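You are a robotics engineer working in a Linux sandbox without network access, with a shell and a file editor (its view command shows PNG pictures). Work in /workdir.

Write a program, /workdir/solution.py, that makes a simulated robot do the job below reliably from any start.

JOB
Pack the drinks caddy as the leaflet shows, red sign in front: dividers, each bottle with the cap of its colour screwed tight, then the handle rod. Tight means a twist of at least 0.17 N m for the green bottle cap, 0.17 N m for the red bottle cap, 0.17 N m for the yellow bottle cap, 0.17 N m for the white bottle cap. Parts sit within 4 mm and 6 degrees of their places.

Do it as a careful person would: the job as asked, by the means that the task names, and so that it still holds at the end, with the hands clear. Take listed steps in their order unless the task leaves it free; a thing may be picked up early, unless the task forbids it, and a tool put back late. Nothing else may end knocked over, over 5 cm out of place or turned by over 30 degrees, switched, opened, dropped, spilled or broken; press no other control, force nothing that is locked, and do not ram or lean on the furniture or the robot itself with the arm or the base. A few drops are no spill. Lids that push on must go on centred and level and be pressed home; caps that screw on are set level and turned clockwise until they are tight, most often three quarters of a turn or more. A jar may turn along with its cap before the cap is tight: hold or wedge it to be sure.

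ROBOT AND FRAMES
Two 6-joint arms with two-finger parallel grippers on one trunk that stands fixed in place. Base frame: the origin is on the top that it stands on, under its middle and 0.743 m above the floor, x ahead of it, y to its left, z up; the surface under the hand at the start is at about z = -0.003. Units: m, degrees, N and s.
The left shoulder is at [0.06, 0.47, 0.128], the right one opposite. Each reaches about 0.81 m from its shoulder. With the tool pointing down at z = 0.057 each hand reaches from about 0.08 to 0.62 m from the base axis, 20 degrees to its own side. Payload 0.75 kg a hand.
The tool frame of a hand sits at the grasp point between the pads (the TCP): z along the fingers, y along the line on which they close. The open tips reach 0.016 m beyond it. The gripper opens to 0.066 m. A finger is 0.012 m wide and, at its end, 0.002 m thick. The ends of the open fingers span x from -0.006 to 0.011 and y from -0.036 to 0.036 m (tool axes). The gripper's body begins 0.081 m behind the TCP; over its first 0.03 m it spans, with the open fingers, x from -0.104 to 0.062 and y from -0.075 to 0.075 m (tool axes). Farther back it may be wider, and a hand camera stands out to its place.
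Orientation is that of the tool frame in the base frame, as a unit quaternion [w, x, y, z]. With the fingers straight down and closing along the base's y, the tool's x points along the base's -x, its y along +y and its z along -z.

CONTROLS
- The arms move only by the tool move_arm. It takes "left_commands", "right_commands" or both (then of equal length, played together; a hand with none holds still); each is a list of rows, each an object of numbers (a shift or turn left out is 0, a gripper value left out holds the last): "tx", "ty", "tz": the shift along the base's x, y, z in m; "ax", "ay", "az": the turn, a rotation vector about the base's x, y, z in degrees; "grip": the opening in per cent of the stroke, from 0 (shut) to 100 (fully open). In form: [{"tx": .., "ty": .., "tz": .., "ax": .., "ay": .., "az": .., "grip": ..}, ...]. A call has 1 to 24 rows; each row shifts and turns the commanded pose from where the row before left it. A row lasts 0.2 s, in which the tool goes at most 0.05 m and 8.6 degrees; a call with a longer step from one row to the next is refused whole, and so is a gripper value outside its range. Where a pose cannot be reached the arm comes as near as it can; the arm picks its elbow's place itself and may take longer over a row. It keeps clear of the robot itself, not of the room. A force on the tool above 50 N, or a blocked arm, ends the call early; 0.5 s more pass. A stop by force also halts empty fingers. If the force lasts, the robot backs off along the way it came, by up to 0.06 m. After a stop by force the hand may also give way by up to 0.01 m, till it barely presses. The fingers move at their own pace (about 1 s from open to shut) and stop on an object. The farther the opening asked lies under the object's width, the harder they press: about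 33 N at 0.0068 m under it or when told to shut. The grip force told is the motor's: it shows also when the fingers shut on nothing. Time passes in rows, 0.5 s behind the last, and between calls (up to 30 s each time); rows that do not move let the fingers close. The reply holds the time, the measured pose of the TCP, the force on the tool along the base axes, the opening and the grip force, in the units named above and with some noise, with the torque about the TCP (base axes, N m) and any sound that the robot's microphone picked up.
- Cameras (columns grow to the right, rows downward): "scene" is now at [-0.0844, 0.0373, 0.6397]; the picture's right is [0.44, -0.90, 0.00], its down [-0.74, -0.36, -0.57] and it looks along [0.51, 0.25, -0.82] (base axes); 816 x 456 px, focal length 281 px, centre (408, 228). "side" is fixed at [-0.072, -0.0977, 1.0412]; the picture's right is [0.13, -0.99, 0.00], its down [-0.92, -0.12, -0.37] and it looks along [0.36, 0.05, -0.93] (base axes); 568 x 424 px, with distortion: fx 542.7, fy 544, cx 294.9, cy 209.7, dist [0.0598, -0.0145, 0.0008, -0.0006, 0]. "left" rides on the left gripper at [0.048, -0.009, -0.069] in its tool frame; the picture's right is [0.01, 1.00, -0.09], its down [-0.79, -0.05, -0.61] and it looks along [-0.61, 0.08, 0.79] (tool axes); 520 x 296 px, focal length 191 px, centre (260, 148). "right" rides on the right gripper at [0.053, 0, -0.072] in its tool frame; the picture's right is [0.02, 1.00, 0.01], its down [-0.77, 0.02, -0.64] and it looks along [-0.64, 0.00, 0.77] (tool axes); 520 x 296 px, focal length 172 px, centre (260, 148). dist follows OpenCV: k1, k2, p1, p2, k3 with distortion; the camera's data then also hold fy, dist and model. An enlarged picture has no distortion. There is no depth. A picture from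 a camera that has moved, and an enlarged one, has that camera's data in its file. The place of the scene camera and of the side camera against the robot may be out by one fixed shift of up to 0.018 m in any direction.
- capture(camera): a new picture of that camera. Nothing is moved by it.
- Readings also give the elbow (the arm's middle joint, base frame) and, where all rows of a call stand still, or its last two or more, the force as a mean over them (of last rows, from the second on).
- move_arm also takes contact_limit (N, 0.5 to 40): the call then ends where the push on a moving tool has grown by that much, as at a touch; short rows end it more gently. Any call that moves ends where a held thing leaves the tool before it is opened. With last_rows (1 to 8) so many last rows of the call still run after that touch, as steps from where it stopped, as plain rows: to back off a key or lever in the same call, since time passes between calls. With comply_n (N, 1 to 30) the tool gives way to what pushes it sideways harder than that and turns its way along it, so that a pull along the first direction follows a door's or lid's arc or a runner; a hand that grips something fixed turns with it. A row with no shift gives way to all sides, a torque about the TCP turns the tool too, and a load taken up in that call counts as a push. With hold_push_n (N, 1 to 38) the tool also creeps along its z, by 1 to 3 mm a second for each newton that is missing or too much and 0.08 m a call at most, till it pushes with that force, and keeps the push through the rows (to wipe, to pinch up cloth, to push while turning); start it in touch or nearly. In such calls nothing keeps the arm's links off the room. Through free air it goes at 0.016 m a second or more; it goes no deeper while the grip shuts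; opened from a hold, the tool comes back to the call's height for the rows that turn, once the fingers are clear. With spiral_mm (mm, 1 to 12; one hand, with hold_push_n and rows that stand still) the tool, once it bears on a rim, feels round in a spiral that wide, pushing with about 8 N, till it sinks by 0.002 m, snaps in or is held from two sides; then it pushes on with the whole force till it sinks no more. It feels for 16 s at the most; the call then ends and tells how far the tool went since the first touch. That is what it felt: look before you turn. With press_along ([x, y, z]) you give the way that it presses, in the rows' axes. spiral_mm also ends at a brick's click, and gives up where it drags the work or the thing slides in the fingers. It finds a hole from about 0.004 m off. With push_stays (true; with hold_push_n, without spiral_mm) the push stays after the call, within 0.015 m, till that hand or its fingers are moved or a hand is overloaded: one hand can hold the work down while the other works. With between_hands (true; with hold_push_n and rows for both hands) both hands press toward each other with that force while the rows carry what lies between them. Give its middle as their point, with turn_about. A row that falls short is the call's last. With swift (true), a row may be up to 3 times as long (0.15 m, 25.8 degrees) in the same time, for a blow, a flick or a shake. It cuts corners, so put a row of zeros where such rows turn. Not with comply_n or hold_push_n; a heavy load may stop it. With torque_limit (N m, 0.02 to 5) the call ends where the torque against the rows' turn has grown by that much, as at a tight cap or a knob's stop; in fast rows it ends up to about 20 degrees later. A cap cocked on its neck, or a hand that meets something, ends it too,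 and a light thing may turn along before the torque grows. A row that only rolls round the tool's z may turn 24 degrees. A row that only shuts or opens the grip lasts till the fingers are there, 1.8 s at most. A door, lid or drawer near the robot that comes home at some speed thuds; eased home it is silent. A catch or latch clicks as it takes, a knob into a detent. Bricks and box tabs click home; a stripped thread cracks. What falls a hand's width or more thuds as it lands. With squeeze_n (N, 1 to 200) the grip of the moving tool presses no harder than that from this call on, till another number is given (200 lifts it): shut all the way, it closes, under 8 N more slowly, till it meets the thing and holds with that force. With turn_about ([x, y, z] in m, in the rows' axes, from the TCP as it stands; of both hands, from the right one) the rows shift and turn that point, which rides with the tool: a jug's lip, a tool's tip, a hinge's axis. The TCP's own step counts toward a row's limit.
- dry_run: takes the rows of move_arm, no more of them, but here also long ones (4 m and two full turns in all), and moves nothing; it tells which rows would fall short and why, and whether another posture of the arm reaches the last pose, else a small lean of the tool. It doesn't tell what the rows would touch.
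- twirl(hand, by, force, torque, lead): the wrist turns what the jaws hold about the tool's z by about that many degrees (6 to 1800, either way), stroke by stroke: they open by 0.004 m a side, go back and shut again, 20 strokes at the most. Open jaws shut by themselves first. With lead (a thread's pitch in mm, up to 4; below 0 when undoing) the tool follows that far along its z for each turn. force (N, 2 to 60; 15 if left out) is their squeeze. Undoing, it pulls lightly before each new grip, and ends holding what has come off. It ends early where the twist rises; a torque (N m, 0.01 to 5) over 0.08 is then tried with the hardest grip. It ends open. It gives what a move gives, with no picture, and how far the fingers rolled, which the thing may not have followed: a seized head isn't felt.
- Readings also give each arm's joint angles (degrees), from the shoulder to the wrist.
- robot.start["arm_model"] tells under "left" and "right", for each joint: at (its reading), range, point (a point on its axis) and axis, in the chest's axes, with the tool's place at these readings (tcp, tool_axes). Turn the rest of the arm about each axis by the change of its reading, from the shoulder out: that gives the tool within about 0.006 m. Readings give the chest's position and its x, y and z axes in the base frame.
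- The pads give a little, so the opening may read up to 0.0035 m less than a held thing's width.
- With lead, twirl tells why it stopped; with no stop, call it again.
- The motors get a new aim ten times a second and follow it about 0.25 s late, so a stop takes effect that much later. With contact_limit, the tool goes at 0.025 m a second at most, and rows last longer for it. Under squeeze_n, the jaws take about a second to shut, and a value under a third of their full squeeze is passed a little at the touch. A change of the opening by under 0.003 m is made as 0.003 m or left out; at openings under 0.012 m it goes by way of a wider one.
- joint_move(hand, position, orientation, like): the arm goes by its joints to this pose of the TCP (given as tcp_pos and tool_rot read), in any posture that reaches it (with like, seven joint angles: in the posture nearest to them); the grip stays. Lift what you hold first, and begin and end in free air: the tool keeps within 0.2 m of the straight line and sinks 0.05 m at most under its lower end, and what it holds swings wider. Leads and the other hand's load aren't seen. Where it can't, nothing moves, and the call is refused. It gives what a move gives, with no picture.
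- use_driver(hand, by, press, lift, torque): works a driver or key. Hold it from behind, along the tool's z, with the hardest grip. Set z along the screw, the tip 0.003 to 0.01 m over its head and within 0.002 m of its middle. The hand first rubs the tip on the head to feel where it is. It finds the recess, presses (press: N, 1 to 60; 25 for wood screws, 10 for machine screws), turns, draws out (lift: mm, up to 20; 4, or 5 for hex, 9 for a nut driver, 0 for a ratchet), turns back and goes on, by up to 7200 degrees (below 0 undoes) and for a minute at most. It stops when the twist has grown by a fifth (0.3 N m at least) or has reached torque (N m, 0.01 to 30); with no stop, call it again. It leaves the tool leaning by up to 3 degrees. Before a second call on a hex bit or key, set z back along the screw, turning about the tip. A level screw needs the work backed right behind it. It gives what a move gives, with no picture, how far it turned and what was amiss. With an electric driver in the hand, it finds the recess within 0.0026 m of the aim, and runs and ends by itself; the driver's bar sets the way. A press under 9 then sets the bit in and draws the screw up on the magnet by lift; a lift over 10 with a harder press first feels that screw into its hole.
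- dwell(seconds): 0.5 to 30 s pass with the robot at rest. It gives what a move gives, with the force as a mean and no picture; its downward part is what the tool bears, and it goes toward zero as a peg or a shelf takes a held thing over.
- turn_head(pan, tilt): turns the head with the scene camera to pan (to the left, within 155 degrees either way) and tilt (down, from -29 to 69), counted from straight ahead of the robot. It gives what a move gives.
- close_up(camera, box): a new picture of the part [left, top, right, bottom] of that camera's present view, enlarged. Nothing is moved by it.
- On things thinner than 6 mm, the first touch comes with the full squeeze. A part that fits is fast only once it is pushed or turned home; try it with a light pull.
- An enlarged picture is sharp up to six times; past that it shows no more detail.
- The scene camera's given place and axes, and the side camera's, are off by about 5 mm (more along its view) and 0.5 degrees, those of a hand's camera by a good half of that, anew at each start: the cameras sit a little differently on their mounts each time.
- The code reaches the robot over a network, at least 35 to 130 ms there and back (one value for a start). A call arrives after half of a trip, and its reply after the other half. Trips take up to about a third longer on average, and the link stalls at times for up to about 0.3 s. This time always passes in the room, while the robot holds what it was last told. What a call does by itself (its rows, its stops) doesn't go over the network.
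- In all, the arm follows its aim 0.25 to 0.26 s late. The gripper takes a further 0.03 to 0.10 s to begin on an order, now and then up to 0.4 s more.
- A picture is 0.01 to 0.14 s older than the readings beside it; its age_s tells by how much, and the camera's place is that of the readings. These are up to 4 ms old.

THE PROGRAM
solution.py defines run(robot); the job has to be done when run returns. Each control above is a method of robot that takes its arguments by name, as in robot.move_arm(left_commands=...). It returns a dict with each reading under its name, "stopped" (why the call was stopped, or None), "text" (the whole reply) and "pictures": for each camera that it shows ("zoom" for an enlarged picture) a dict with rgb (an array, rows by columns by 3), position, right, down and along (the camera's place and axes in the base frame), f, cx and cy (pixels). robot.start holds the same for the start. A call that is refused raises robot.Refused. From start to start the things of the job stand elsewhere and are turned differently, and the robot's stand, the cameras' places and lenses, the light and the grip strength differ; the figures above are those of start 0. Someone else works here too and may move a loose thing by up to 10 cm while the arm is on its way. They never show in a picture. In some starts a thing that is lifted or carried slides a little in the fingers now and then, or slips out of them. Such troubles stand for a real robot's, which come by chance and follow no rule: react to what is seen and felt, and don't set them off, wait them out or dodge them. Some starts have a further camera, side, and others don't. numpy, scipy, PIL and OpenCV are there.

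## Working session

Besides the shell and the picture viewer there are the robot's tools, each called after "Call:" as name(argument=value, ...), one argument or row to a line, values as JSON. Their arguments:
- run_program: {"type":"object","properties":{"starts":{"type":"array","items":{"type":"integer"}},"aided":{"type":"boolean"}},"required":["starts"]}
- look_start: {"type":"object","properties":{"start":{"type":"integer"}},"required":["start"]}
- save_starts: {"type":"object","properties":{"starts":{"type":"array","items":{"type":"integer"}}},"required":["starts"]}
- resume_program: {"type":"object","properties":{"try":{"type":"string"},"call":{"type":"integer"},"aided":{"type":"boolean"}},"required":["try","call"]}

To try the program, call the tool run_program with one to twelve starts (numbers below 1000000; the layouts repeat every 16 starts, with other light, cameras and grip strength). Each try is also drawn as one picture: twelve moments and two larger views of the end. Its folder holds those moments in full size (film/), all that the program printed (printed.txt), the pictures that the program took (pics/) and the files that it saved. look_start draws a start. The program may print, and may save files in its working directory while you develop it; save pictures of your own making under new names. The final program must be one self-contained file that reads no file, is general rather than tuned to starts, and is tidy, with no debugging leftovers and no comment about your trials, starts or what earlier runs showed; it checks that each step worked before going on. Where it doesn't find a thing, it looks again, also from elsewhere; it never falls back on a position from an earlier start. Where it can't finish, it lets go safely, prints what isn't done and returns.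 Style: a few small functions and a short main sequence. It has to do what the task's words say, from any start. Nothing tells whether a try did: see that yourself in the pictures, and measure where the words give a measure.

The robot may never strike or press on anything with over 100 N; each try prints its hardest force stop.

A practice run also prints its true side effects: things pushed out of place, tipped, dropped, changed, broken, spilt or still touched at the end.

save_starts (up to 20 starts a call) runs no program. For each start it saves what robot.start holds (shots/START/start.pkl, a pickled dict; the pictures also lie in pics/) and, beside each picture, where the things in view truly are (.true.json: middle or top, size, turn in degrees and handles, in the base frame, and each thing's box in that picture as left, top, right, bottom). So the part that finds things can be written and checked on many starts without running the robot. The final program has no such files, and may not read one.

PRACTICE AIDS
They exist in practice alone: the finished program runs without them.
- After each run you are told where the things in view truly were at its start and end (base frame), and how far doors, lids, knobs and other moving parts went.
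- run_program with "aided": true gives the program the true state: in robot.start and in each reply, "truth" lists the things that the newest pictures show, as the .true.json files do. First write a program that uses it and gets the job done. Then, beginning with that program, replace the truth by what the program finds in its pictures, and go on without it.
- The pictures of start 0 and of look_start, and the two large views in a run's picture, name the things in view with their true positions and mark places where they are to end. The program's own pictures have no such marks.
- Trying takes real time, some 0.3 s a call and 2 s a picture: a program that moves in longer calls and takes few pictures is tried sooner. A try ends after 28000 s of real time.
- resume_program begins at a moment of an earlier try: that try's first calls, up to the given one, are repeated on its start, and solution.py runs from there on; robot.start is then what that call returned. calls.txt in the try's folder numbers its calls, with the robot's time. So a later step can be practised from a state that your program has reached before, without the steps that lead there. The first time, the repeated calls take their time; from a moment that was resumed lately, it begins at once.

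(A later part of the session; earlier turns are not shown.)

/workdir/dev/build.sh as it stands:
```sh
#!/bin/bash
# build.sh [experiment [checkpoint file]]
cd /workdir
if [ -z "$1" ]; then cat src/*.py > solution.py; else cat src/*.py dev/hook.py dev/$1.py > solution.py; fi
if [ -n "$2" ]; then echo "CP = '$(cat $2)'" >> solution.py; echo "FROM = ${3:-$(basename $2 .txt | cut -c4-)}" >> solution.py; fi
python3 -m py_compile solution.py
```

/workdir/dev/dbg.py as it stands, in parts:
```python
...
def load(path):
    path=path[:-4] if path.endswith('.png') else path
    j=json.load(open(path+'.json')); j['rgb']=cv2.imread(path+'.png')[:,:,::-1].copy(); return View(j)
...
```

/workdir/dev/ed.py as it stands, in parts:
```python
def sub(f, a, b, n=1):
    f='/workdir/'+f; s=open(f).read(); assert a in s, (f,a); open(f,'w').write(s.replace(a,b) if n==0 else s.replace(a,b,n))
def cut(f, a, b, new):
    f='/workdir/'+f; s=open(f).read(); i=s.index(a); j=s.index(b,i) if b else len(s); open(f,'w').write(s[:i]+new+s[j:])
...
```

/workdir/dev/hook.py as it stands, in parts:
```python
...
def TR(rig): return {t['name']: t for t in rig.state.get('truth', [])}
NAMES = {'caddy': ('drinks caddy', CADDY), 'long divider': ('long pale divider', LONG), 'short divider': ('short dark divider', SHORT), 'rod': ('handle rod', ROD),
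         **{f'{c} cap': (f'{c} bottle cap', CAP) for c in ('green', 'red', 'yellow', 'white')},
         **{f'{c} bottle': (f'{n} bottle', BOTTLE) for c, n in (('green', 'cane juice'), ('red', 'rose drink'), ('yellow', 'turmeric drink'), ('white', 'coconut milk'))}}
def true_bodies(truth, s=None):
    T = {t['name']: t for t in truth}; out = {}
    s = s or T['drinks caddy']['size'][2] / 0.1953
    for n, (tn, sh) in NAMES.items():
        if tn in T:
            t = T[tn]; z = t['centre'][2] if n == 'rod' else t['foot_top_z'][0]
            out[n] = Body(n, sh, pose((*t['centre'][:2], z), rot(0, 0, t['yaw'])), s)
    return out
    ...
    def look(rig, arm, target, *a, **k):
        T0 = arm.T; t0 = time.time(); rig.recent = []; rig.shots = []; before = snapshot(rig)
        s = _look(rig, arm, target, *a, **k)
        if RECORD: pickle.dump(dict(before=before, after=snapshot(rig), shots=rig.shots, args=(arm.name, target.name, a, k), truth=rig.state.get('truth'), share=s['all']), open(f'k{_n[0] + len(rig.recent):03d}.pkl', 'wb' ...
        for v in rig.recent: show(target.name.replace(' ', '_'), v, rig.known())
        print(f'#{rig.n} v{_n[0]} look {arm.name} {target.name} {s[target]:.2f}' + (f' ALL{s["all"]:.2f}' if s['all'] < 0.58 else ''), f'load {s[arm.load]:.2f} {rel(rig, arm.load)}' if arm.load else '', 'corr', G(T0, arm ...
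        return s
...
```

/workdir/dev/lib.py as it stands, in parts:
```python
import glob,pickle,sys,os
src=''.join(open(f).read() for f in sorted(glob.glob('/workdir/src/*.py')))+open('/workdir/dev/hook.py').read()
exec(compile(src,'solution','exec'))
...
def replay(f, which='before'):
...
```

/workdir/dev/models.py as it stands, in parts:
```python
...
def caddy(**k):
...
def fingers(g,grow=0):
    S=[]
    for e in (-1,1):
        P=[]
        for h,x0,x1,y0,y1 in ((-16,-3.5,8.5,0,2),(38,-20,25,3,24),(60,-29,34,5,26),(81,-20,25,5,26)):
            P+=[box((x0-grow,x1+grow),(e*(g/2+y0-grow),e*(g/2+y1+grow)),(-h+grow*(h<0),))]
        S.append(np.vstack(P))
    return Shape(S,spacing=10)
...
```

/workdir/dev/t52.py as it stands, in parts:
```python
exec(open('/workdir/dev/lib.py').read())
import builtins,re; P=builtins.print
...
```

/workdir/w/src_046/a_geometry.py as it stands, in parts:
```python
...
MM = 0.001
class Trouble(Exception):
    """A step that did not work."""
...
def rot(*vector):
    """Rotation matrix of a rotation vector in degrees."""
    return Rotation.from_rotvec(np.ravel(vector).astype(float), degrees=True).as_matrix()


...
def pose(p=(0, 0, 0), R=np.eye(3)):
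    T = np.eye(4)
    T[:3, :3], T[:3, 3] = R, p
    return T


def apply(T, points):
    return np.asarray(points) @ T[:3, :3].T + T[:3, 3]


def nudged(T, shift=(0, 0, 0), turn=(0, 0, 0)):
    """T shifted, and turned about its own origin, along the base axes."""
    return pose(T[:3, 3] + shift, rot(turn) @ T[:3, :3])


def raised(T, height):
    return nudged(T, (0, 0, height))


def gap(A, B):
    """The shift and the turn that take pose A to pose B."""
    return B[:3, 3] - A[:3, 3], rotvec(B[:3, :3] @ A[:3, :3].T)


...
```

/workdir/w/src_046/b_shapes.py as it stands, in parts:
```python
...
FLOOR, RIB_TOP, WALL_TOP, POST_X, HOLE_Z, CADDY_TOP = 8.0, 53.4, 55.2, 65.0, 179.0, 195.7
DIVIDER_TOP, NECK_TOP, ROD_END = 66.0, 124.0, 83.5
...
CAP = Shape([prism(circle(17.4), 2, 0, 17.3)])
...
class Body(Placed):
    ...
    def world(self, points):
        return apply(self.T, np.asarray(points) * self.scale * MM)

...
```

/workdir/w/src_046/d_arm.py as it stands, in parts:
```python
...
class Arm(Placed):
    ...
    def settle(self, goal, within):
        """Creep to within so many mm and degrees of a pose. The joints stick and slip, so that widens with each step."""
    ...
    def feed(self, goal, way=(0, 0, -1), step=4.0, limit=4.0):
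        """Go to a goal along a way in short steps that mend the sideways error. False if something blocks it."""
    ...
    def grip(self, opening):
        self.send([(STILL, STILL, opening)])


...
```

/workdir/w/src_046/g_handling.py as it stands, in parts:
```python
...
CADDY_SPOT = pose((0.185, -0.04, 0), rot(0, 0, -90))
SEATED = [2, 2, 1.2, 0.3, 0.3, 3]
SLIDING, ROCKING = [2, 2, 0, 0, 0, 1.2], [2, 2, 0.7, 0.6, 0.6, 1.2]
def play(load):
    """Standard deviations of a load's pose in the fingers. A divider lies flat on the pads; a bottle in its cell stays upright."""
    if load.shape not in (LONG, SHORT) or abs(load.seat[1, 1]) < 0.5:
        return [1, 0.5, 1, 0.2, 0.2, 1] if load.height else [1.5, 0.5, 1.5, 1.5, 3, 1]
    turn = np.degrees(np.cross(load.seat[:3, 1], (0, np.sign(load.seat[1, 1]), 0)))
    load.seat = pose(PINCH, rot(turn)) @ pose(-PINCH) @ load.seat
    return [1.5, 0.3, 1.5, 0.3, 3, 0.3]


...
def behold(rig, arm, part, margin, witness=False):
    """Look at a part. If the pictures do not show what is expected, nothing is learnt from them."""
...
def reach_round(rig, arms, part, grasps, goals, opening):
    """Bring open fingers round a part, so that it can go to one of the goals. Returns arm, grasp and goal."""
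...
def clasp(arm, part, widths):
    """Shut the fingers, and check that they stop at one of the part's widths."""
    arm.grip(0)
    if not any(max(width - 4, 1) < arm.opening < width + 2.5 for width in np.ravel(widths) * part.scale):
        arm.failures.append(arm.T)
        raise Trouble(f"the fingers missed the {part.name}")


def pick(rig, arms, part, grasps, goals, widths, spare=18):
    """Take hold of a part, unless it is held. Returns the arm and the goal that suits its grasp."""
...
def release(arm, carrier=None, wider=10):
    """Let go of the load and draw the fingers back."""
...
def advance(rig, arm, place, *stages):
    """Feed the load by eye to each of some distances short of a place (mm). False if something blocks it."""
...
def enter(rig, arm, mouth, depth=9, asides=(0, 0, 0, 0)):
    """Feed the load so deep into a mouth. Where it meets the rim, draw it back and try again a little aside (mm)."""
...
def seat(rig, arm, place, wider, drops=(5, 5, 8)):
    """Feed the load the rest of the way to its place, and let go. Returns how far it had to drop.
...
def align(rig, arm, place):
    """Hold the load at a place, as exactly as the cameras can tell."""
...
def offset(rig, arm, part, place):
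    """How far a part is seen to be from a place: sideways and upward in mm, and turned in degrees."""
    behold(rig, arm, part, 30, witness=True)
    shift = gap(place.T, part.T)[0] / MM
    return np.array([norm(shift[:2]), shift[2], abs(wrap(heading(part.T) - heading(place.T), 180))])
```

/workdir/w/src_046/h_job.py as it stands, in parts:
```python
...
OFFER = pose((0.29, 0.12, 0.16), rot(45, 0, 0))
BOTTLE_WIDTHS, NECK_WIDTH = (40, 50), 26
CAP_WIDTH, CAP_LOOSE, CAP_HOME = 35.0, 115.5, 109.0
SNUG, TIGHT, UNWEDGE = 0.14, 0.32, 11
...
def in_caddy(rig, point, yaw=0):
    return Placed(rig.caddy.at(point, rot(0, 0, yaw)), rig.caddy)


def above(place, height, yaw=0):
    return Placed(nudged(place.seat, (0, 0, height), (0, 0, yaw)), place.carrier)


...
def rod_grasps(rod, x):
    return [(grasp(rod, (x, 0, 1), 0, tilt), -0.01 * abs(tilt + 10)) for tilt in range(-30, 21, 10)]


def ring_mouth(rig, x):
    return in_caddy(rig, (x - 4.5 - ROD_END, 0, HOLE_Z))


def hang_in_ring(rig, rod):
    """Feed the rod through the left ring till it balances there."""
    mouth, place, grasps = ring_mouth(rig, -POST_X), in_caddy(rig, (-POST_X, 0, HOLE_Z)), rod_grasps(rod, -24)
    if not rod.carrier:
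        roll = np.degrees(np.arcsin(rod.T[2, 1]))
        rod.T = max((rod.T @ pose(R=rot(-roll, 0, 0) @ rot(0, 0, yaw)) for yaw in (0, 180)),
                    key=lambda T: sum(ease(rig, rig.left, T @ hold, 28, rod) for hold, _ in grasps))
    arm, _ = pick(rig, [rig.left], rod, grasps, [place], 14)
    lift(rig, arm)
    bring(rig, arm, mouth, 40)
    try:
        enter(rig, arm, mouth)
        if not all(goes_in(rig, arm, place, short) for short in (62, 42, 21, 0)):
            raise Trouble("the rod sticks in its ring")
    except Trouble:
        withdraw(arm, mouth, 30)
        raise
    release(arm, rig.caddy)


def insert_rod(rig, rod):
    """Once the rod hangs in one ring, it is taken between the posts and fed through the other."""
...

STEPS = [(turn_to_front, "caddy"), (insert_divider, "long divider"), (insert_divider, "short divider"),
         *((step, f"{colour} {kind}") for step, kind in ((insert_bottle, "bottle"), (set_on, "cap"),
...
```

View /workdir/w/m.png

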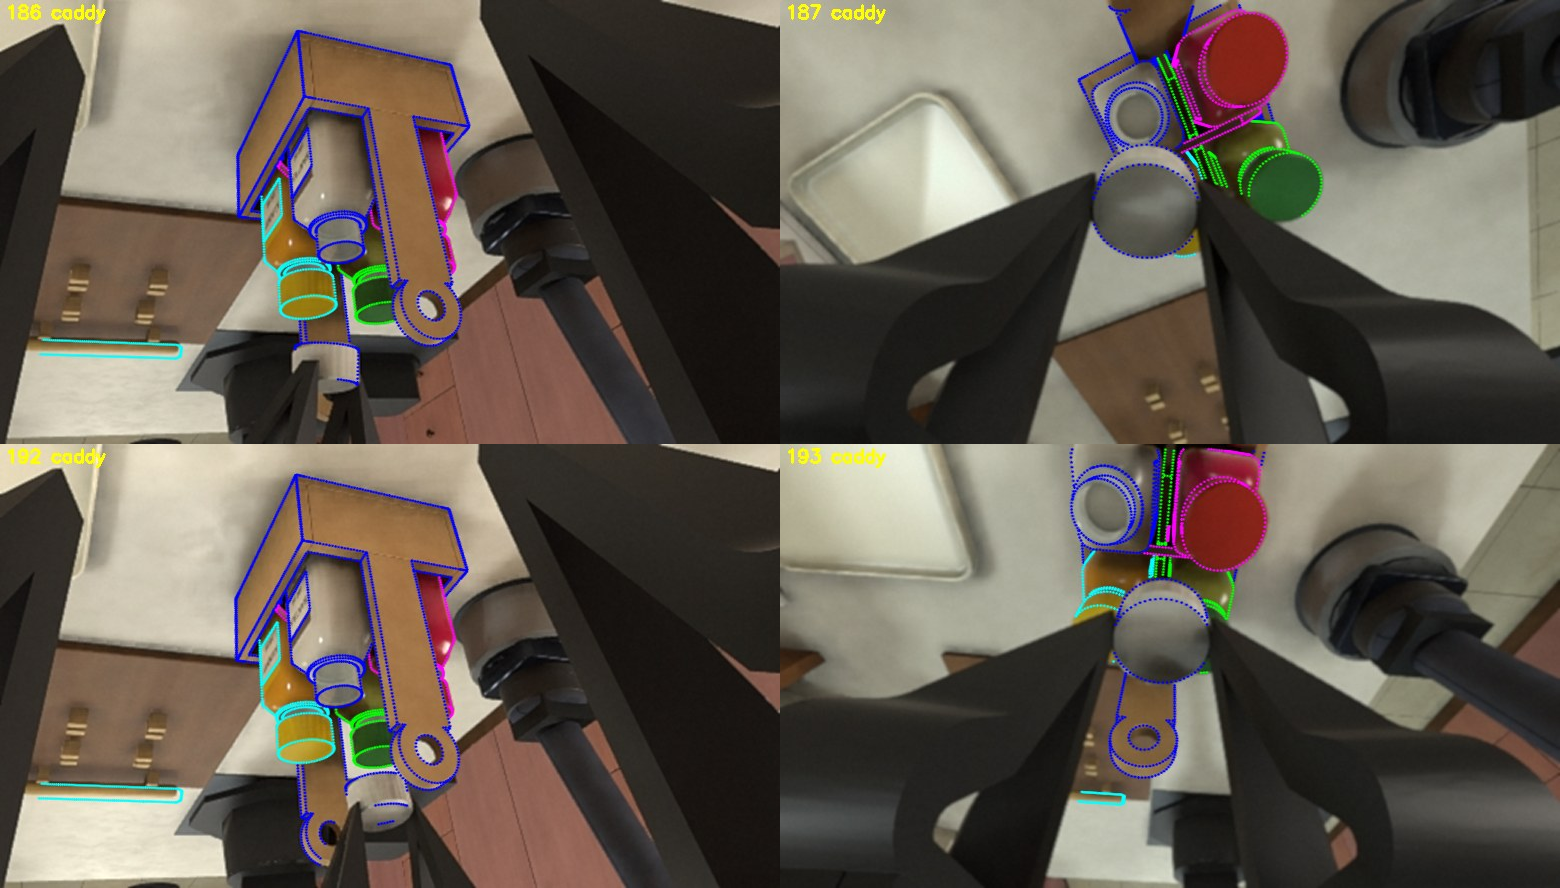

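```bash
cd /workdir/w && nproc && cat > ../dev/t53.py <<'E'
exec(open('/workdir/dev/lib.py').read().replace("+open('/workdir/dev/hook.py').read()","+open('/workdir/dev/hook.py').read().replace('\\ntrace_calls()','')"))
import builtins,re; P=builtins.print
from multiprocessing import Pool
_play=play
def job(a):
    dd,sd=a
    globals()['play']=lambda l: sd if l.shape is CAP else _play(l)
    out={}; seats={}; E=[]
    for f in sorted(glob.glob(dd+'/k*.pkl')):
        d=pickle.load(open(f,'rb'))
        s=pickle.loads(zlib.decompress(base64.b64decode(d['after'])))
        ld=[a[3] for a in s['arms'] if a[3] and 'cap' in a[3]]
        if not ld or len(out.get(ld[0],[]))>=6: continue
        rig,arm,tg,v,d=replay(f); cap=rig.parts[ld[0]]
        cap.seat=seats.get(cap.name,cap.seat)
        sh=look(rig,arm,tg,*d['args'][2],**d['args'][3]); seats[cap.name]=cap.seat
        T={x['name']:x for x in d['truth']}; t=T.get(NAMES[cap.name][0]); tc=T.get('drinks caddy')
        z=cap.seat[:3,2]; e=np.degrees(np.arccos(cap.T[2,2]))
        out.setdefault(cap.name,[]).append(f"{np.degrees(np.arcsin(z[0])):.0f},{np.degrees(np.arcsin(z[1])):.0f}:{e:.0f}/{t and t['tilt']}")
        if t and tc:
            C = pose((*tc['centre'][:2], tc['foot_top_z'][0]), rot(0, 0, tc['yaw']))
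            dp=(apply(inv(rig.caddy.T), cap.world(cap.shape.middle))-apply(inv(C), t['centre']))*1000
            E.append((abs(e-t['tilt']),norm(dp[:2]),sh[cap]))
    return dd,sd,out,E
SD=[[1.5,0.5,1.5,0.5,1,1],[1.5,0.5,1.5,0.3,0.4,1]]
with Pool(4) as p: R=p.map(job,[(f'/workdir/runs/046_start{n}',sd) for sd in SD for n in (48,49,51,56,59,54)],1)
for sd in SD:
    E=np.array(sum((r[3] for r in R if r[1]==sd),[])); P(sd,E.mean(0),np.percentile(E,[5,90],axis=0))
    for r in R:
        if r[1]==sd and r[0][-2:] in('48','56','59'):
            for k,v in r[2].items(): P(r[0][-2:],k[0],' '.join(v))
E
time OMP_NUM_THREADS=1 python3 ../dev/t53.py; sed -n '/^def search/,$p' /workdir/src/c_vision.py
```

```text
2
[1.5, 0.5, 1.5, 0.5, 1, 1] [1.71 1.11 0.64] [[0.09 0.27 0.56]
 [4.25 2.02 0.72]]
48 g -1,1:3/7 -3,1:6/0 -4,1:4/3 -3,0:1/6 -3,0:1/7 -8,0:4/1
48 r -15,1:1/2 -13,1:1/2 -13,1:1/3 -13,1:5/3 -13,1:8/5 -13,1:6/4
48 y 2,0:5/2 3,0:7/5 4,1:7/5 4,1:9/5 4,1:8/4 4,1:8/5
48 w -29,-0:1/2 -28,0:0/3 -29,0:2/3 -33,0:1/2 -33,1:1/2 -34,1:2/1
56 g -0,1:3/3 -7,2:1/6 -7,2:1/6 -7,2:2/6 -6,2:1/6 -6,2:1/5
56 r 13,-0:2/1 13,-0:1/2 14,-0:1/1 14,-0:1/1 14,-0:2/0 13,-0:2/0
56 y 1,-1:1/3 1,-1:8/5 -0,-1:6/6 -2,-1:6/6 -2,-1:6/7 -2,-1:4/5
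56 w 4,0:13/6 5,-1:1/7 10,-1:8/9 11,-2:9/9 11,-1:12/11 11,-1:8/6
59 g 0,0:1/2 -0,0:0/1 -7,0:6/1 -6,0:2/5 -7,0:1/5 -7,0:1/6
59 r -15,-0:3/2 -15,-0:0/1 -15,-0:2/2 -15,-0:2/2 -15,-0:1/2 -15,-0:1/1
59 y 0,0:1/1 0,0:0/0 0,0:1/1 -1,0:1/2 -1,0:1/2 -2,-0:1/1
59 w 17,-0:2/0 16,-0:3/5 16,-0:1/0 16,-0:10/8 19,-1:5/3 20,-1:2/2
[1.5, 0.5, 1.5, 0.3, 0.4, 1] [1.32 1.06 0.62] [[0.05 0.27 0.54]
 [3.05 1.9  0.69]]
48 g -0,0:4/7 -0,1:3/0 -1,1:1/3 -1,1:3/6 -1,1:3/7 -1,1:2/1
48 r -15,1:1/2 -13,1:1/2 -14,1:3/3 -14,1:3/3 -14,1:7/5 -14,1:5/4
48 y 1,0:5/2 1,0:5/5 2,0:6/5 2,0:8/5 2,0:7/4 2,0:8/5
48 w -30,-0:1/2 -30,0:2/3 -29,0:2/3 -32,1:0/2 -32,1:1/2 -33,1:1/1
56 g -0,0:3/3 0,1:6/6 -0,1:7/6 0,1:8/6 -1,1:6/6 -1,1:5/5
56 r 15,-0:3/1 14,-0:2/2 14,-0:1/1 14,-0:1/1 14,-0:2/0 14,-0:2/0
56 y 1,-1:1/3 1,-1:7/5 0,-1:7/6 0,-1:7/6 0,-1:7/7 -0,-1:5/5
56 w 15,-1:3/6 15,-0:11/7 16,-0:14/9 16,-0:14/9 16,-0:17/11 15,1:11/6
59 g -0,0:1/2 -0,0:0/1 0,0:2/1 0,0:6/5 -0,0:6/5 -0,0:7/6
59 r -15,-0:3/2 -15,-0:1/1 -15,-0:2/2 -15,-0:2/2 -15,-0:2/2 -15,-0:1/1
59 y 0,0:1/1 0,0:0/0 0,0:1/1 -0,0:2/2 -0,0:2/2 -1,-0:1/1
59 w 15,-0:1/0 15,-0:4/5 15,-0:1/0 15,-0:9/8 15,-0:3/3 15,0:6/2
def search(thing, sd, views, bodies, others=()):
    """Move one thing to where the pictures agree best, within a few standard deviations (mm, degrees). Returns how many."""
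    outlines = [o for view in views for o in [Outline(view, bodies, others)] if o.points.size]
    random, steps = np.random.default_rng(0), np.zeros((1, 6))

    def motions(steps):
        return inv(motions_of(thing, steps * sd)) if views[0].rides(thing) else motions_of(thing, steps * sd)

    spreads = [norm(o.view.pixels(o.points, motions(random.normal(size=(50, 6)))).std(0), axis=0).mean() for o in outlines]
    for width, count, keep in ((1.3, 5000, 8), (0.4, 500, 5), (0.15, 500, 1)) if outlines else ():
        steps = (steps[:, None] + width * random.normal(size=(count, 6))).reshape(-1, 6)
        scores = np.mean([o.scores(motions(steps), o.view.closeness(int(np.clip(spread * width ** 0.6 / 7, 2, 12))))
                          for o, spread in zip(outlines, spreads)], axis=0)
        places = np.hstack([o.view.pixels(o.points[::20], motions(steps)).reshape(len(steps), -1) for o in outlines])
        steps = steps[peaks(scores - 0.002 * (steps ** 2).sum(1), places, 0.8 * norm(spreads), keep)]
    thing.T = motions_of(thing, steps * sd)[0] @ thing.T
    return steps[0]


def match(thing, sd, views, bodies, others, widths=(0, 1, 1.7, 3)):
    """Fit one thing, searching ever more widely till the pictures show most of the bodies' edges. Returns that share.

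    A fit counts less the farther it lies from the expected pose.
    """
    start, frame, results = thing.T, thing.frame(), []
    for width in widths:
        thing.T = start
        moved = search(thing, width * np.array(sd), views, bodies, others) if width else ()
        share = fit(views, bodies, {thing: max(width, 1) * np.array(sd)}, others, moved=moved)["all"]
        change = inv(frame) @ thing.T @ inv(start) @ frame
        surprise = norm(np.r_[change[:3, 3] / MM, rotvec(change)] / np.maximum(sd, 0.1))
        results.append((share - min(0.002 * surprise ** 2, 0.1), share, thing.T))
        if results[-1][0] > 0.58:
            break
    _, share, thing.T = max(results, key=lambda result: result[0])
    return share


real	3m3.242s
user	5m54.483s
sys	0m5.588s
```

```bash
cd /workdir && cat dev/ed.py && cat > w/p1.py <<'E'
exec(open('/workdir/dev/ed.py').read())
sub(G,'''    """Standard deviations of a load's pose in the fingers. A divider lies flat on the pads; a bottle in its cell stays upright."""
''','''    """Standard deviations of a load's pose in the fingers. A divider lies flat on the pads; a bottle in its cell stays upright."""
    if load.shape is CAP:
        return [1.5, 0.5, 1.5, 0.3, 0.4, 1]
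''')
sub(G,'''    """Shut the fingers, and check that they stop at one of the part's widths."""
    arm.grip(0)
''','''    """Shut the fingers, and check that they stop at one of the part's widths. From a bottle's collar they move up to its neck."""
    arm.grip(0)
    if widths == NECK_WIDTH and 2.5 < arm.opening - NECK_WIDTH * part.scale < 10:
        higher, part.T = raised(arm.T, 3.5 * MM), raised(part.T, 3.5 * MM)
        arm.grip(arm.opening + 8)
        arm.settle(higher, 0.8)
        arm.grip(0)
''')
sub(G,'''SEATED = [2, 2, 1.2''','''BOTTLE_WIDTHS, NECK_WIDTH = (40, 50), 26
SEATED = [2, 2, 1.2''')
sub(H,'''BOTTLE_WIDTHS, NECK_WIDTH = (40, 50), 26
''','')
cut(H,'''    release(arm, rig.caddy)


def insert_rod''','''STEPS = [''','''    release(arm, rig.caddy, 24)


def thread_rod(rig, rod, place):
    """Take the hanging rod between the posts, and feed it through the other ring. Returns the arm."""
    mouth = above(ring_mouth(rig, POST_X), -MM)
    arm, _ = pick(rig, rig.arms, rod, rod_grasps(rod, 33), [place], 14)
    try:
        advance(rig, arm, mouth, 28)
        enter(rig, arm, mouth)
        align(rig, arm, place)
    finally:
        release(arm, rig.caddy, 24)
    return arm


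def push_rod(rig, rod, place):
    """Push the rod along its rings with shut fingers, by the end that stands out more. Returns the arm."""
    arm = rig.left if rod.seat[0, 3] < 0 else rig.right
    way, facing = arm.side * place.T[:3, 0], pose(R=rot(0, 0, 90 - 90 * arm.side))
    _, hold, _ = reach_round(rig, [arm], rod, [(facing @ hold, bonus) for hold, bonus in rod_grasps(rod, -ROD_END - 14)], [place], 0)
    for past in (4, 5.5, 7, 8.5, 10):
        arm.feed(nudged(place.T @ hold, past * MM * way), way, 3, 14)
        behold(rig, arm, rod, 30, witness=True)
        if gap(rod.T, place.T)[0] @ way < 1.5 * MM:
            break
    release(arm, wider=0)
    return arm


def insert_rod(rig, rod):
    if rod.carrier is not rig.caddy:
        hang_in_ring(rig, rod)
    place, in_both_rings = in_caddy(rig, (0, 0, HOLE_Z - 1)), rod.seat[0, 3] > -18 * rod.scale * MM
    arm = push_rod(rig, rod, place) if in_both_rings else thread_rod(rig, rod, place)
    if offset(rig, arm, rod, place)[0] > 2.5:
        raise Trouble("the rod is not centred")


''')
E
python3 w/p1.py; sed -n '/^def rod_grasps/,/^STEPS/p' src/h_job.py; ls runs/046_start55/k33[3-8]*; sed -n '1975,1990p' runs/046_start55/calls.txt | cut -c1-150
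```

```text
def sub(f, a, b, n=1):
    f='/workdir/'+f; s=open(f).read(); assert a in s, (f,a); open(f,'w').write(s.replace(a,b) if n==0 else s.replace(a,b,n))
def cut(f, a, b, new):
    f='/workdir/'+f; s=open(f).read(); i=s.index(a); j=s.index(b,i) if b else len(s); open(f,'w').write(s[:i]+new+s[j:])
A,B,C,D,E,F,G,H=['src/'+n+'.py' for n in 'a_geometry b_shapes c_vision d_arm e_finding f_planning g_handling h_job'.split()]
def rod_grasps(rod, x):
    return [(grasp(rod, (x, 0, 1), 0, tilt), -0.01 * abs(tilt + 10)) for tilt in range(-30, 21, 10)]


def ring_mouth(rig, x):
    return in_caddy(rig, (x - 4.5 - ROD_END, 0, HOLE_Z))


def hang_in_ring(rig, rod):
    """Feed the rod through the left ring till it balances there."""
    mouth, place, grasps = ring_mouth(rig, -POST_X), in_caddy(rig, (-POST_X, 0, HOLE_Z)), rod_grasps(rod, -24)
    if not rod.carrier:
        roll = np.degrees(np.arcsin(rod.T[2, 1]))
        rod.T = max((rod.T @ pose(R=rot(-roll, 0, 0) @ rot(0, 0, yaw)) for yaw in (0, 180)),
                    key=lambda T: sum(ease(rig, rig.left, T @ hold, 28, rod) for hold, _ in grasps))
    arm, _ = pick(rig, [rig.left], rod, grasps, [place], 14)
    lift(rig, arm)
    bring(rig, arm, mouth, 40)
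    try:
        enter(rig, arm, mouth)
        if not all(goes_in(rig, arm, place, short) for short in (62, 42, 21, 0)):
            raise Trouble("the rod sticks in its ring")
    except Trouble:
        withdraw(arm, mouth, 30)
        raise
    release(arm, rig.caddy, 24)


def thread_rod(rig, rod, place):
    """Take the hanging rod between the posts, and feed it through the other ring. Returns the arm."""
    mouth = above(ring_mouth(rig, POST_X), -MM)
    arm, _ = pick(rig, rig.arms, rod, rod_grasps(rod, 33), [place], 14)
    try:
        advance(rig, arm, mouth, 28)
        enter(rig, arm, mouth)
        align(rig, arm, place)
    finally:
        release(arm, rig.caddy, 24)
    return arm


def push_rod(rig, rod, place):
    """Push the rod along its rings with shut fingers, by the end that stands out more. Returns the arm."""
    arm = rig.left if rod.seat[0, 3] < 0 else rig.right
    way, facing = arm.side * place.T[:3, 0], pose(R=rot(0, 0, 90 - 90 * arm.side))
    _, hold, _ = reach_round(rig, [arm], rod, [(facing @ hold, bonus) for hold, bonus in rod_grasps(rod, -ROD_END - 14)], [place], 0)
    for past in (4, 5.5, 7, 8.5, 10):
        arm.feed(nudged(place.T @ hold, past * MM * way), way, 3, 14)
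        behold(rig, arm, rod, 30, witness=True)
        if gap(rod.T, place.T)[0] @ way < 1.5 * MM:
            break
    release(arm, wider=0)
    return arm


def insert_rod(rig, rod):
    if rod.carrier is not rig.caddy:
        hang_in_ring(rig, rod)
    place, in_both_rings = in_caddy(rig, (0, 0, HOLE_Z - 1)), rod.seat[0, 3] > -18 * rod.scale * MM
    arm = push_rod(rig, rod, place) if in_both_rings else thread_rod(rig, rod, place)
    if offset(rig, arm, rod, place)[0] > 2.5:
        raise Trouble("the rod is not centred")


STEPS = [(turn_to_front, "caddy"), (insert_divider, "long divider"), (insert_divider, "short divider"),
runs/046_start55/k333.pkl
runs/046_start55/k335.pkl
runs/046_start55/k338.pkl
1975 1876.4 s close_up
1976 1878.6 s move_arm
1977 1880.0 s move_arm
1978 1880.0 s close_up
1979 1880.1 s close_up
1980 1882.3 s move_arm
1981 1883.6 s move_arm
1982 1885.8 s move_arm
1983 1888.2 s move_arm
1984 1889.3 s move_arm
1985 1890.1 s move_arm
1986 1891.4 s move_arm
1987 1891.5 s close_up
1988 1892.0 s close_up
1989 1893.6 s move_arm
1990 1897.0 s move_arm
```

```bash
cd /workdir && cat > w/p2.py <<'E'
exec(open('/workdir/dev/ed.py').read())
sub(H,'''    release(arm, wider=0)
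''','''    arm.feed(place.T @ hold, -way, 8, 20)
    release(arm, wider=36)
''')
E
python3 w/p2.py; cat > dev/cp.sh <<'E'
#!/bin/bash
# cp.sh RUN kNNN FROM TO
cd /workdir; python3 -c "
import pickle;open('w/cp_99.txt','w').write(pickle.load(open('runs/$1/$2.pkl','rb'))['after'])"
dev/build.sh e10 w/cp_99.txt $3; echo "TO = $4" >> solution.py
E
chmod +x dev/cp.sh; dev/cp.sh 046_start55 k335 19 20; OMP_NUM_THREADS=1 python3 dev/mock.py 7 2>&1 | tail -3
```

```text
7 calls 328 {} ['Trouble: the rod is not centred.\n', 'Trouble: the rod is not centred.\n']
```

Call:
resume_program(
  try="046_start55",
  call=1979,
  aided=true,
)

```text
start 55: the program ran to its end; ended at 1962 s after 84 calls; force stops 0; side effects: none; picture: runs/047_start55/film.png
truly, at the start (base frame, m): drinks caddy middle [0.163, -0.04, 0.092], turned -57.0 degrees; long pale divider middle [0.249, 0.29, 0.04], turned -180.0 degrees; short dark divider middle [0.25, 0.224, 0.04], turned -180.0 degrees; cane juice bottle middle [0.417, -0.046, 0.064], turned -55.0 degrees; rose drink bottle middle [0.394, -0.103, 0.064], turned -8.0 degrees; turmeric drink bottle middle [0.332, -0.007, 0.064], turned -74.0 degrees; coconut milk bottle middle [0.317, -0.087, 0.064], turned 61.0 degrees; handle rod middle [0.249, 0.357, 0.026], turned -180.0 degrees; green bottle cap middle [0.348, 0.153, 0.018], turned 126.0 degrees; red bottle cap middle [0.297, 0.149, 0.018], turned -78.0 degrees; yellow bottle cap middle [0.146, 0.153, 0.018], turned -176.0 degrees; white bottle cap middle [0.221, 0.17, 0.018], turned -70.0 degrees; divider board middle [0.25, 0.257, 0.012], turned 0.0 degrees; packed snack box middle [0.571, 0.265, 0.229], turned -76.0 degrees; packed snack box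 middle [0.581, 0.265, 0.173], turned -79.0 degrees; bottle tray middle [0.366, -0.061, 0.007], turned -96.0 degrees
truly, at the end (base frame, m): drinks caddy middle [0.192, -0.034, 0.092], turned -90.0 degrees; long pale divider middle [0.191, -0.034, 0.037], turned 90.0 degrees; short dark divider middle [0.191, -0.034, 0.037], turned 179.0 degrees; cane juice bottle middle [0.167, -0.005, 0.065], turned -91.0 degrees; rose drink bottle middle [0.168, -0.064, 0.065], turned -89.0 degrees; turmeric drink bottle middle [0.217, -0.005, 0.065], turned -92.0 degrees; coconut milk bottle middle [0.217, -0.063, 0.065], turned -93.0 degrees; handle rod middle [0.191, -0.035, 0.167], turned -90.0 degrees; green bottle cap middle [0.167, -0.005, 0.119], turned 1.0 degrees; red bottle cap middle [0.168, -0.064, 0.119], turned -74.0 degrees; yellow bottle cap middle [0.217, -0.005, 0.119], turned 109.0 degrees; white bottle cap middle [0.217, -0.063, 0.119], turned -10.0 degrees; divider board middle [0.249, 0.258, 0.012], turned 0.0 degrees; bottle tray middle [0.366, -0.061, 0.007], turned -96.0 degrees
```

```bash
cd /workdir && cut -c1-200 runs/047_start55/log.txt; cat dev/mock.py | head -50
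```

```text
choose rod 1.18 right at [91.91 -0.    0.94] z [-0.17  0.   -0.98] x [ 0.02 -0.98 -0.18] 0.1s
#1988 v2 look right rod 0.60  corr [-3.31  0.09 -4.36] [-1.57  1.05  1.05] 2s
choose rod 1.21 right at [91.91 -0.    0.94] z [-0.17  0.   -0.98] x [ 0.02 -0.98 -0.18] 0.0s
#1991 v4 look right rod 0.63  corr [-2.16  1.42  1.17] [-0.32 -0.17  0.03] 2s
   #1997 feed True 0.4,3.7,-24.8 F1.2 | 0.6,4.0,-20.2 F1.4 | -0.2,2.8,-15.6 F2.4 | -0.5,2.4,-11.5 F2.0 | 0.5,1.9,-6.0 F2.2 | -0.7,-0.8,0.8 F3.2 turn [ 0.01 -0.06 -0.15]
   #2001 MOVED rod -1 5 0 0 10
   #2002 feed True -0.4,10.5,4.9 F4.7 | 0.6,7.5,1.4 F3.7 | 0.2,4.8,-0.7 F5.0 | 0.1,1.2,-0.7 F4.8 | 0.2,-0.8,0.8 F5.4 turn [ 0.14 -0.11  0.11]
#2004 v6 look right rod 0.68  corr [-1.5   0.54  0.99] [-0.06 -0.18  0.57] 2s
   #2004 feed True  turn [ 0.02 -0.05 -0.46]
#2006 v8 look right rod 0.68  corr [-0.07  0.06  0.2 ] [-0.06 -0.02  0.02] 3s
   #2007 feed True 0.9,0.1,0.4 F3.9 turn [-0.04 -0.18 -0.  ]
#2009 v10 look right rod 0.69  corr [-0.02  0.12 -0.05] [-0.12  0.06 -0.06] 2s
   #2010 feed True 0.5,-0.8,-0.5 F4.8 turn [-0.06  0.14  0.14]
#2012 v12 look right rod 0.71  corr [-0.05  0.35 -0.07] [-0.05  0.01  0.03] 2s
   #2012 feed True  turn [-0.01  0.13  0.1 ]
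#2014 v14 look right rod 0.72  corr [ 0.02  0.15 -0.09] [-0.02 -0.01 -0.  ] 3s
   #2016 feed True -1.0,-7.3,3.3 F6.2 | -0.2,-0.1,0.2 F7.2 turn [ 0.1   0.24 -0.12]
#2020 v16 look right rod 0.68  corr [ 0.07 -1.73  0.14] [ 0.49 -0.28 -0.77] 2s
Trouble: the rod is not centred.
#2027 v17 caddy [179.7  -41.84  -0.18] -89.5 moved [ 0.07 -1.07 -0.03] [ 0.23  0.14 -0.42] ([0.192, -0.034, 0.092], -90.0)
choose rod 1.18 left at [-91.91   0.     0.94] z [ 0.17  0.   -0.98] x [-0.01  0.99 -0.17] 0.0s
#2031 v19 look left rod 0.57  corr [-2.69  0.72 -2.03] [ 1.13  1.97 -1.39] 2s
choose rod 1.21 left at [-91.91   0.     0.94] z [ 0.17  0.   -0.98] x [-0.01  0.99 -0.17] 0.0s
#2034 v21 look left rod 0.52  corr [-0.04  0.61 -0.39] [-0.06 -0.1  -0.32] 2s
   #2039 feed True -0.9,-3.2,-24.3 F0.2 | 0.8,-1.7,-19.9 F3.0 | 0.7,-1.5,-14.0 F2.6 | 0.7,-1.4,-7.3 F1.9 | 1.7,-0.0,-0.7 F3.0 turn [-0.06 -0.31 -0.14]
settle 1 [ 1.1 -0.  -0.1] from [ 1.7 -0.  -0.7 -0.1 -0.3 -0.1]
   #2044 feed True -0.7,-4.0,-0.9 F-1.4 | 0.4,-2.5,1.4 F3.3 | -0.4,-1.0,2.6 F6.6 | -0.9,1.2,0.9 F6.7 turn [-0.09 -0.12  0.  ]
#2046 v23 look left rod 0.54  corr [-0.95  0.17  0.29] [-0.05 -0.11 -0.35] 2s
   #2046 feed True  turn [-0.08 -0.02  0.35]
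#2048 v25 look left rod 0.55  corr [-0.06  0.05  0.03] [-0.01 -0.04 -0.03] 3s
   #2049 feed True -0.4,-0.1,-0.3 F6.1 turn [ 0.2   0.06 -0.11]
#2051 v27 look left rod 0.56  corr [ 0.    0.51 -0.43] [-0.05  0.05  0.07] 2s
   #2053 feed True 0.2,2.8,5.1 F6.9 | 1.0,0.7,2.1 F6.8 turn [-0.42 -0.05  0.45]
#2057 v29 look left rod 0.67  corr [ 0.41 -0.86  0.76] [0.1  0.03 0.3 ] 2s
DONE est [ -0.69  -0.   168.56   0.03] true [  1.  -1. 167.   0.] tilt 72 80s
CHECKPOINT 20 2057 time 1953.7
"""python3 dev/mock.py layouts... : runs solution.py on an ideal robot with blank pictures (smoke test, reach, clearance)."""
import sys,os,pickle,glob,json,runpy,numpy as np,builtins
from scipy.spatial.transform import Rotation as Ro

def go(n):
    os.makedirs(f'/workdir/w/mock/{n}',exist_ok=True); os.chdir(f'/workdir/w/mock/{n}')
    g={'__name__':'s'}; src=open('/workdir/solution.py').read()
    exec(compile(src,'/workdir/solution.py','exec'),g)
    if 'true_bodies' not in g: exec(open('/workdir/dev/hook.py').read(),g)
    g['RECORD']=False; g['show']=lambda *a,**k:None
    st=pickle.load(open(f'/workdir/shots/{n}/start.pkl','rb')); truth={}
    for f in glob.glob(f'/workdir/shots/{n}/pics/*.true.json'):
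        d=json.load(open(f)); d=d if isinstance(d,list) else d['things']; truth.update({t['name']:t for t in d})
    TB=g['true_bodies'](truth.values()); rigs=[]; count={'fit':0,'search':0}; worst={}; high={}
    init=g['Rig'].__init__
    def ini(self,*a): init(self,*a); rigs.append(self)
    g['Rig'].__init__=ini
    _fit,_search=g['fit'],g['search']
    def fit(views,bodies,free,*a,**k):
        count['fit']+=1
        if count['fit']%25==1: _fit(views,bodies,free,*a,**k)
        return {b:0.8 for b in [*bodies,'all']}
    def search(thing,*a,**k):
        count['search']+=1
        if count['search']%25==1: T=thing.T; _search(thing,*a,**k); thing.T=T
        return np.zeros(6)
    g['fit'],g['search']=fit,search
    g['wrong_colour']=lambda *a,f=g['wrong_colour']:f(*a) and False; g['merit']=lambda *a:0.7
    def find_missing(rig,view,least):
        for k,p in rig.parts.items():
            if not p.known and k in TB: p.carrier=None; p.T,p.scale,p.known=TB[k].T,TB[k].scale,True
    g['find_missing']=find_missing; g['face_sign']=lambda *a:None
    class Robot:
        start=st
        class Refused(Exception): pass
        def __init__(s): s.n=0
        def reply(s,**k):
            s.n+=1; return {**{a:b for a,b in rigs[-1].state.items() if a!='pictures'},'stopped':None,'text':'','pictures':{},**k}
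        def move_arm(s,**k):
            rig=rigs[-1]; out={}
            for arm in rig.arms:
                h=arm.name; rows=k.get(h+'_commands')
                if not rows: continue
                assert len(rows)<=24
                p=np.array(rig.state[h+'_tcp_pos'],float); R=Ro.from_quat(np.roll(rig.state[h+'_tool_rot'],-1)); w=rig.state[h+'_grip_width']
                for r in rows:
                    d=np.array([r['tx'],r['ty'],r['tz']]); t=np.array([r['ax'],r['ay'],r['az']])
                    roll=np.linalg.norm(np.cross(t,R.as_matrix()[:,2]))<0.3
                    assert np.linalg.norm(d)<=0.05 and np.linalg.norm(t)<=(24 if roll else 8.6),r
                    p=p+d; R=Ro.from_rotvec(t,degrees=True)*R; T=g['nudged'](g['pose'](p,R.as_matrix()),*arm.error)
```

```bash
cd /workdir && cat > w/p3.py <<'E'
exec(open('/workdir/dev/ed.py').read())
sub(H,'''    for past in (4, 5.5, 7, 8.5, 10):
        arm.feed(nudged(place.T @ hold, past * MM * way), way, 3, 14)
        behold(rig, arm, rod, 30, witness=True)
        if gap(rod.T, place.T)[0] @ way < 1.5 * MM:
            break
''','''    for past in (2, 6.3 + 0.3 * rig.retries):
        behold(rig, arm, rig.caddy, 30, witness=True)
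        arm.feed(nudged(place.T @ hold, past * MM * way), way, 3, 14)
''')
E
python3 w/p3.py; dev/build.sh e10; (OMP_NUM_THREADS=1 python3 dev/mock.py 7 2>&1 | tail -3) & (OMP_NUM_THREADS=1 python3 dev/mock.py 12 2>&1 | tail -3); wait; cat src/a_geometry.py; sed -n 1,95p src/b_shapes.py
```

```text
12 calls 987 3 12 13 18 9 11 9 29 17 15 17 16 {('left', None, 'yellow bottle'): (3.4, 619), ('right', None, 'yellow cap'): (2.3, 641), ('right', None, 'green cap'): (2.5, 799), ('right', None, 'red cap'): (3.2, 833)} []
7 calls 988 4 14 14 19 10 11 10 30 17 30 31 16 {('left', None, 'yellow bottle'): (3.4, 628), ('right', None, 'yellow cap'): (2.8, 679), ('right', None, 'red cap'): (3.4, 844)} []
"""Pack the drinks caddy: dividers, bottles, caps, handle rod."""
from contextlib import contextmanager, suppress
from functools import lru_cache
from itertools import product

import cv2
import numpy as np
from numpy.linalg import inv, norm
from scipy.spatial import ConvexHull
from scipy.spatial.transform import Rotation

MM = 0.001


class Trouble(Exception):
    """A step that did not work."""


# ---------------------------------------------------------------- geometry

def rot(*vector):
    """Rotation matrix of a rotation vector in degrees."""
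    return Rotation.from_rotvec(np.ravel(vector).astype(float), degrees=True).as_matrix()


def rotvec(R):
    return Rotation.from_matrix(R[:3, :3]).as_rotvec(degrees=True)


def pose(p=(0, 0, 0), R=np.eye(3)):
    T = np.eye(4)
    T[:3, :3], T[:3, 3] = R, p
    return T


def apply(T, points):
    return np.asarray(points) @ T[:3, :3].T + T[:3, 3]


def nudged(T, shift=(0, 0, 0), turn=(0, 0, 0)):
    """T shifted, and turned about its own origin, along the base axes."""
    return pose(T[:3, 3] + shift, rot(turn) @ T[:3, :3])


def raised(T, height):
    return nudged(T, (0, 0, height))


def gap(A, B):
    """The shift and the turn that take pose A to pose B."""
    return B[:3, 3] - A[:3, 3], rotvec(B[:3, :3] @ A[:3, :3].T)


def along(T, distance):
    """T moved along its own z."""
    return nudged(T, distance * T[:3, 2])


def unit(v):
    return np.asarray(v, float) / norm(v)


def capped(v, most):
    return v * min(1, most / (norm(v) + 1e-9))


def heading(T):
    return np.degrees(np.arctan2(T[1, 0], T[0, 0]))


def wrap(angle, period=360):
    return (angle + period / 2) % period - period / 2


def grid(*axes):
    return np.stack(np.meshgrid(*axes, indexing="ij"), -1).reshape(-1, len(axes)).astype(float)


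def span(half, step):
    n = np.ceil(half / step)
    return np.arange(-n, n + 1) * step


class Placed:
    """Something with a pose T. It may ride on a carrier, and then keeps its seat on that."""

    def __init__(self, seat, carrier=None):
        self.seat, self.carrier = seat, carrier

    @property
    def T(self):
        return self.carrier.T @ self.seat if self.carrier else self.seat

    @T.setter
    def T(self, T):
        self.seat = inv(self.carrier.T) @ T if self.carrier else T

    def ride(self, carrier):
        self.carrier, self.T = carrier, self.T

    def rides(self, thing):
        return self is thing or bool(self.carrier and self.carrier.rides(thing))

    def hinge(self, rider):
        """The frame in which a rider's small shifts and turns are told."""
        return pose(rider.T[:3, 3], self.T[:3, :3])

    def frame(self):
        return self.carrier.hinge(self) if self.carrier else pose(self.T[:3, 3])


# ---------------------------------------------------------------- shapes (mm, at scale 1)

ROOMY = 45


class Shape:
    """Convex solids and sample points on their edges. Marks add edges but hide nothing.

    It goes into its place along its way, tip first. Aliases are motions after which it looks much the same.
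    """

    def __init__(self, solids, marks=(), spacing=2.0, crease=0.8, way=(0, 0, -1), tip=(0, 0, 0), aliases=()):
        self.way, self.tip, self.aliases = np.array(way), tip, aliases
        hulls = [ConvexHull(points) for points in [*solids, *marks]]
        self.planes = [np.unique(h.equations.round(5), axis=0) for h in hulls[:len(solids)]]
        self.corners = np.vstack(solids)
        self.middle, self.radius = (self.corners.min(0) + self.corners.max(0)) / 2, norm(np.ptp(self.corners, axis=0)) / 2
        self.skin = np.vstack([self.surface(h) for h in hulls[:len(solids)]])
        rows = np.vstack([self.edge_rows(h, k, spacing) for k, h in enumerate(hulls)])
        points, n1, n2, owner = rows[:, :3], rows[:, 6:9], rows[:, 9:12], rows[:, 13]
        mark, sharp = owner >= len(solids), (n1 * n2).sum(1) < crease
        a, b, c = (self.inside(points + 0.1 * (i * n1 + j * n2), owner) & ~mark
                   for i, j in ((1, -1), (-1, 1), (1, 1)))
        concave = sharp & c & (a != b)
        n1[concave & a] *= -1
        n2[concave & b] *= -1
        keep = np.where(mark, sharp, ~(a | b | c) | concave)
        self.points, self.tangents, self.n1, self.n2 = np.split(rows[keep, :12], 4, axis=1)
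        self.lengths, self.sharp = rows[keep, 12], sharp[keep]

    @staticmethod
    def edge_rows(hull, owner, spacing):
        rows, normals = [], hull.equations[:, :3]
        for i, neighbours in enumerate(hull.neighbors):
            for j in neighbours[(neighbours > i) & (normals[neighbours] @ normals[i] < 0.9999)]:
                a, b = hull.points[np.intersect1d(hull.simplices[i], hull.simplices[j])]
                n = int(np.ceil(norm(b - a) / spacing))
                rest = np.r_[unit(b - a), normals[i], normals[j], norm(b - a) / n, owner]
                rows += [np.r_[a + (k + 0.5) / n * (b - a), rest] for k in range(n)]
        return np.array(rows)

    @staticmethod
    def surface(hull, spacing=6):
        weights = grid(*[np.linspace(0, 1, int(norm(np.ptp(hull.points, axis=0)) / spacing) + 2)] * 2)
        weights = weights[weights.sum(1) < 1.001]
        points = (np.c_[weights, 1 - weights.sum(1)] @ hull.points[hull.simplices]).reshape(-1, 3)
        return np.vstack([hull.points, points[np.unique(points // spacing, axis=0, return_index=True)[1]]])

    def distance(self, points):
        """How near the nearest of the points comes; below 0 if one is inside."""
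        near = points[((points > self.corners.min(0) - ROOMY) & (points < self.corners.max(0) + ROOMY)).all(1)]
        return min((p[:, :3] @ near.T + p[:, 3:]).max(0).min(initial=ROOMY) for p in self.planes)

    def inside(self, points, owner=-1):
        return np.any([((points @ p[:, :3].T + p[:, 3]).max(1) < 0) & (owner != k)
                       for k, p in enumerate(self.planes)], axis=0)

    def outline(self, eye):
        """The samples on silhouettes, and on creases that face the eye."""
        rays = eye - self.points
        front1, front2 = (rays * self.n1).sum(1) > 0, (rays * self.n2).sum(1) > 0
        return np.flatnonzero((front1 != front2) | (front1 & self.sharp))

    def hides(self, eye, points, margin=-0.15):
        rays = points - eye
        end, hidden = 1 - 0.5 / norm(rays, axis=1), np.zeros(len(points), bool)
        for p in self.planes:
            slope = rays @ p[:, :3].T + 1e-12
            t = -(p[:, :3] @ eye + p[:, 3] - margin) / slope
            enter, leave = np.where(slope < 0, t, 0).max(1), np.where(slope > 0, t, 1).min(1)
            hidden |= np.maximum(enter, 0) < np.minimum(leave, end)
        return hidden


def circle(radius, n=32):
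    a = np.arange(n) * 2 * np.pi / n
    return radius * np.c_[np.cos(a), np.sin(a)]


def prism(outline, axis, *levels):
    return np.vstack([np.insert(np.array(outline, float), axis, v, axis=1) for v in levels])


def rounded(a, b, c):
    corner = np.array([(a, b - c), (a - 0.3 * c, b - 0.3 * c), (a - c, b)])
    return np.vstack([corner * signs for signs in grid((-1, 1), (-1, 1))])


FLOOR, RIB_TOP, WALL_TOP, POST_X, HOLE_Z, CADDY_TOP = 8.0, 53.4, 55.2, 65.0, 179.0, 195.7
DIVIDER_TOP, NECK_TOP, ROD_END = 66.0, 124.0, 83.5


def caddy_shape():
    """x runs from post to post; the red sign is on the -y wall."""
    solids, marks = [grid((-60.4, 60.4), (-50.7, 50.7), (0, FLOOR))], []
```

```bash
cd /workdir && dev/build.sh e10 && rm -rf w/src_048 && cp -r src w/src_048 && grep -c "^CP = " solution.py; sed -n '/^def push_rod/,/^STEPS/p' solution.py; ls runs | tail -3
```

```text
0
def push_rod(rig, rod, place):
    """Push the rod along its rings with shut fingers, by the end that stands out more. Returns the arm."""
    arm = rig.left if rod.seat[0, 3] < 0 else rig.right
    way, facing = arm.side * place.T[:3, 0], pose(R=rot(0, 0, 90 - 90 * arm.side))
    _, hold, _ = reach_round(rig, [arm], rod, [(facing @ hold, bonus) for hold, bonus in rod_grasps(rod, -ROD_END - 14)], [place], 0)
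    for past in (2, 6.3 + 0.3 * rig.retries):
        behold(rig, arm, rig.caddy, 30, witness=True)
        arm.feed(nudged(place.T @ hold, past * MM * way), way, 3, 14)
    arm.feed(place.T @ hold, -way, 8, 20)
    release(arm, wider=36)
    return arm


def insert_rod(rig, rod):
    if rod.carrier is not rig.caddy:
        hang_in_ring(rig, rod)
    place, in_both_rings = in_caddy(rig, (0, 0, HOLE_Z - 1)), rod.seat[0, 3] > -18 * rod.scale * MM
    arm = push_rod(rig, rod, place) if in_both_rings else thread_rod(rig, rod, place)
    if offset(rig, arm, rod, place)[0] > 2.5:
        raise Trouble("the rod is not centred")


STEPS = [(turn_to_front, "caddy"), (insert_divider, "long divider"), (insert_divider, "short divider"),
046_start58
046_start59
047_start55
```

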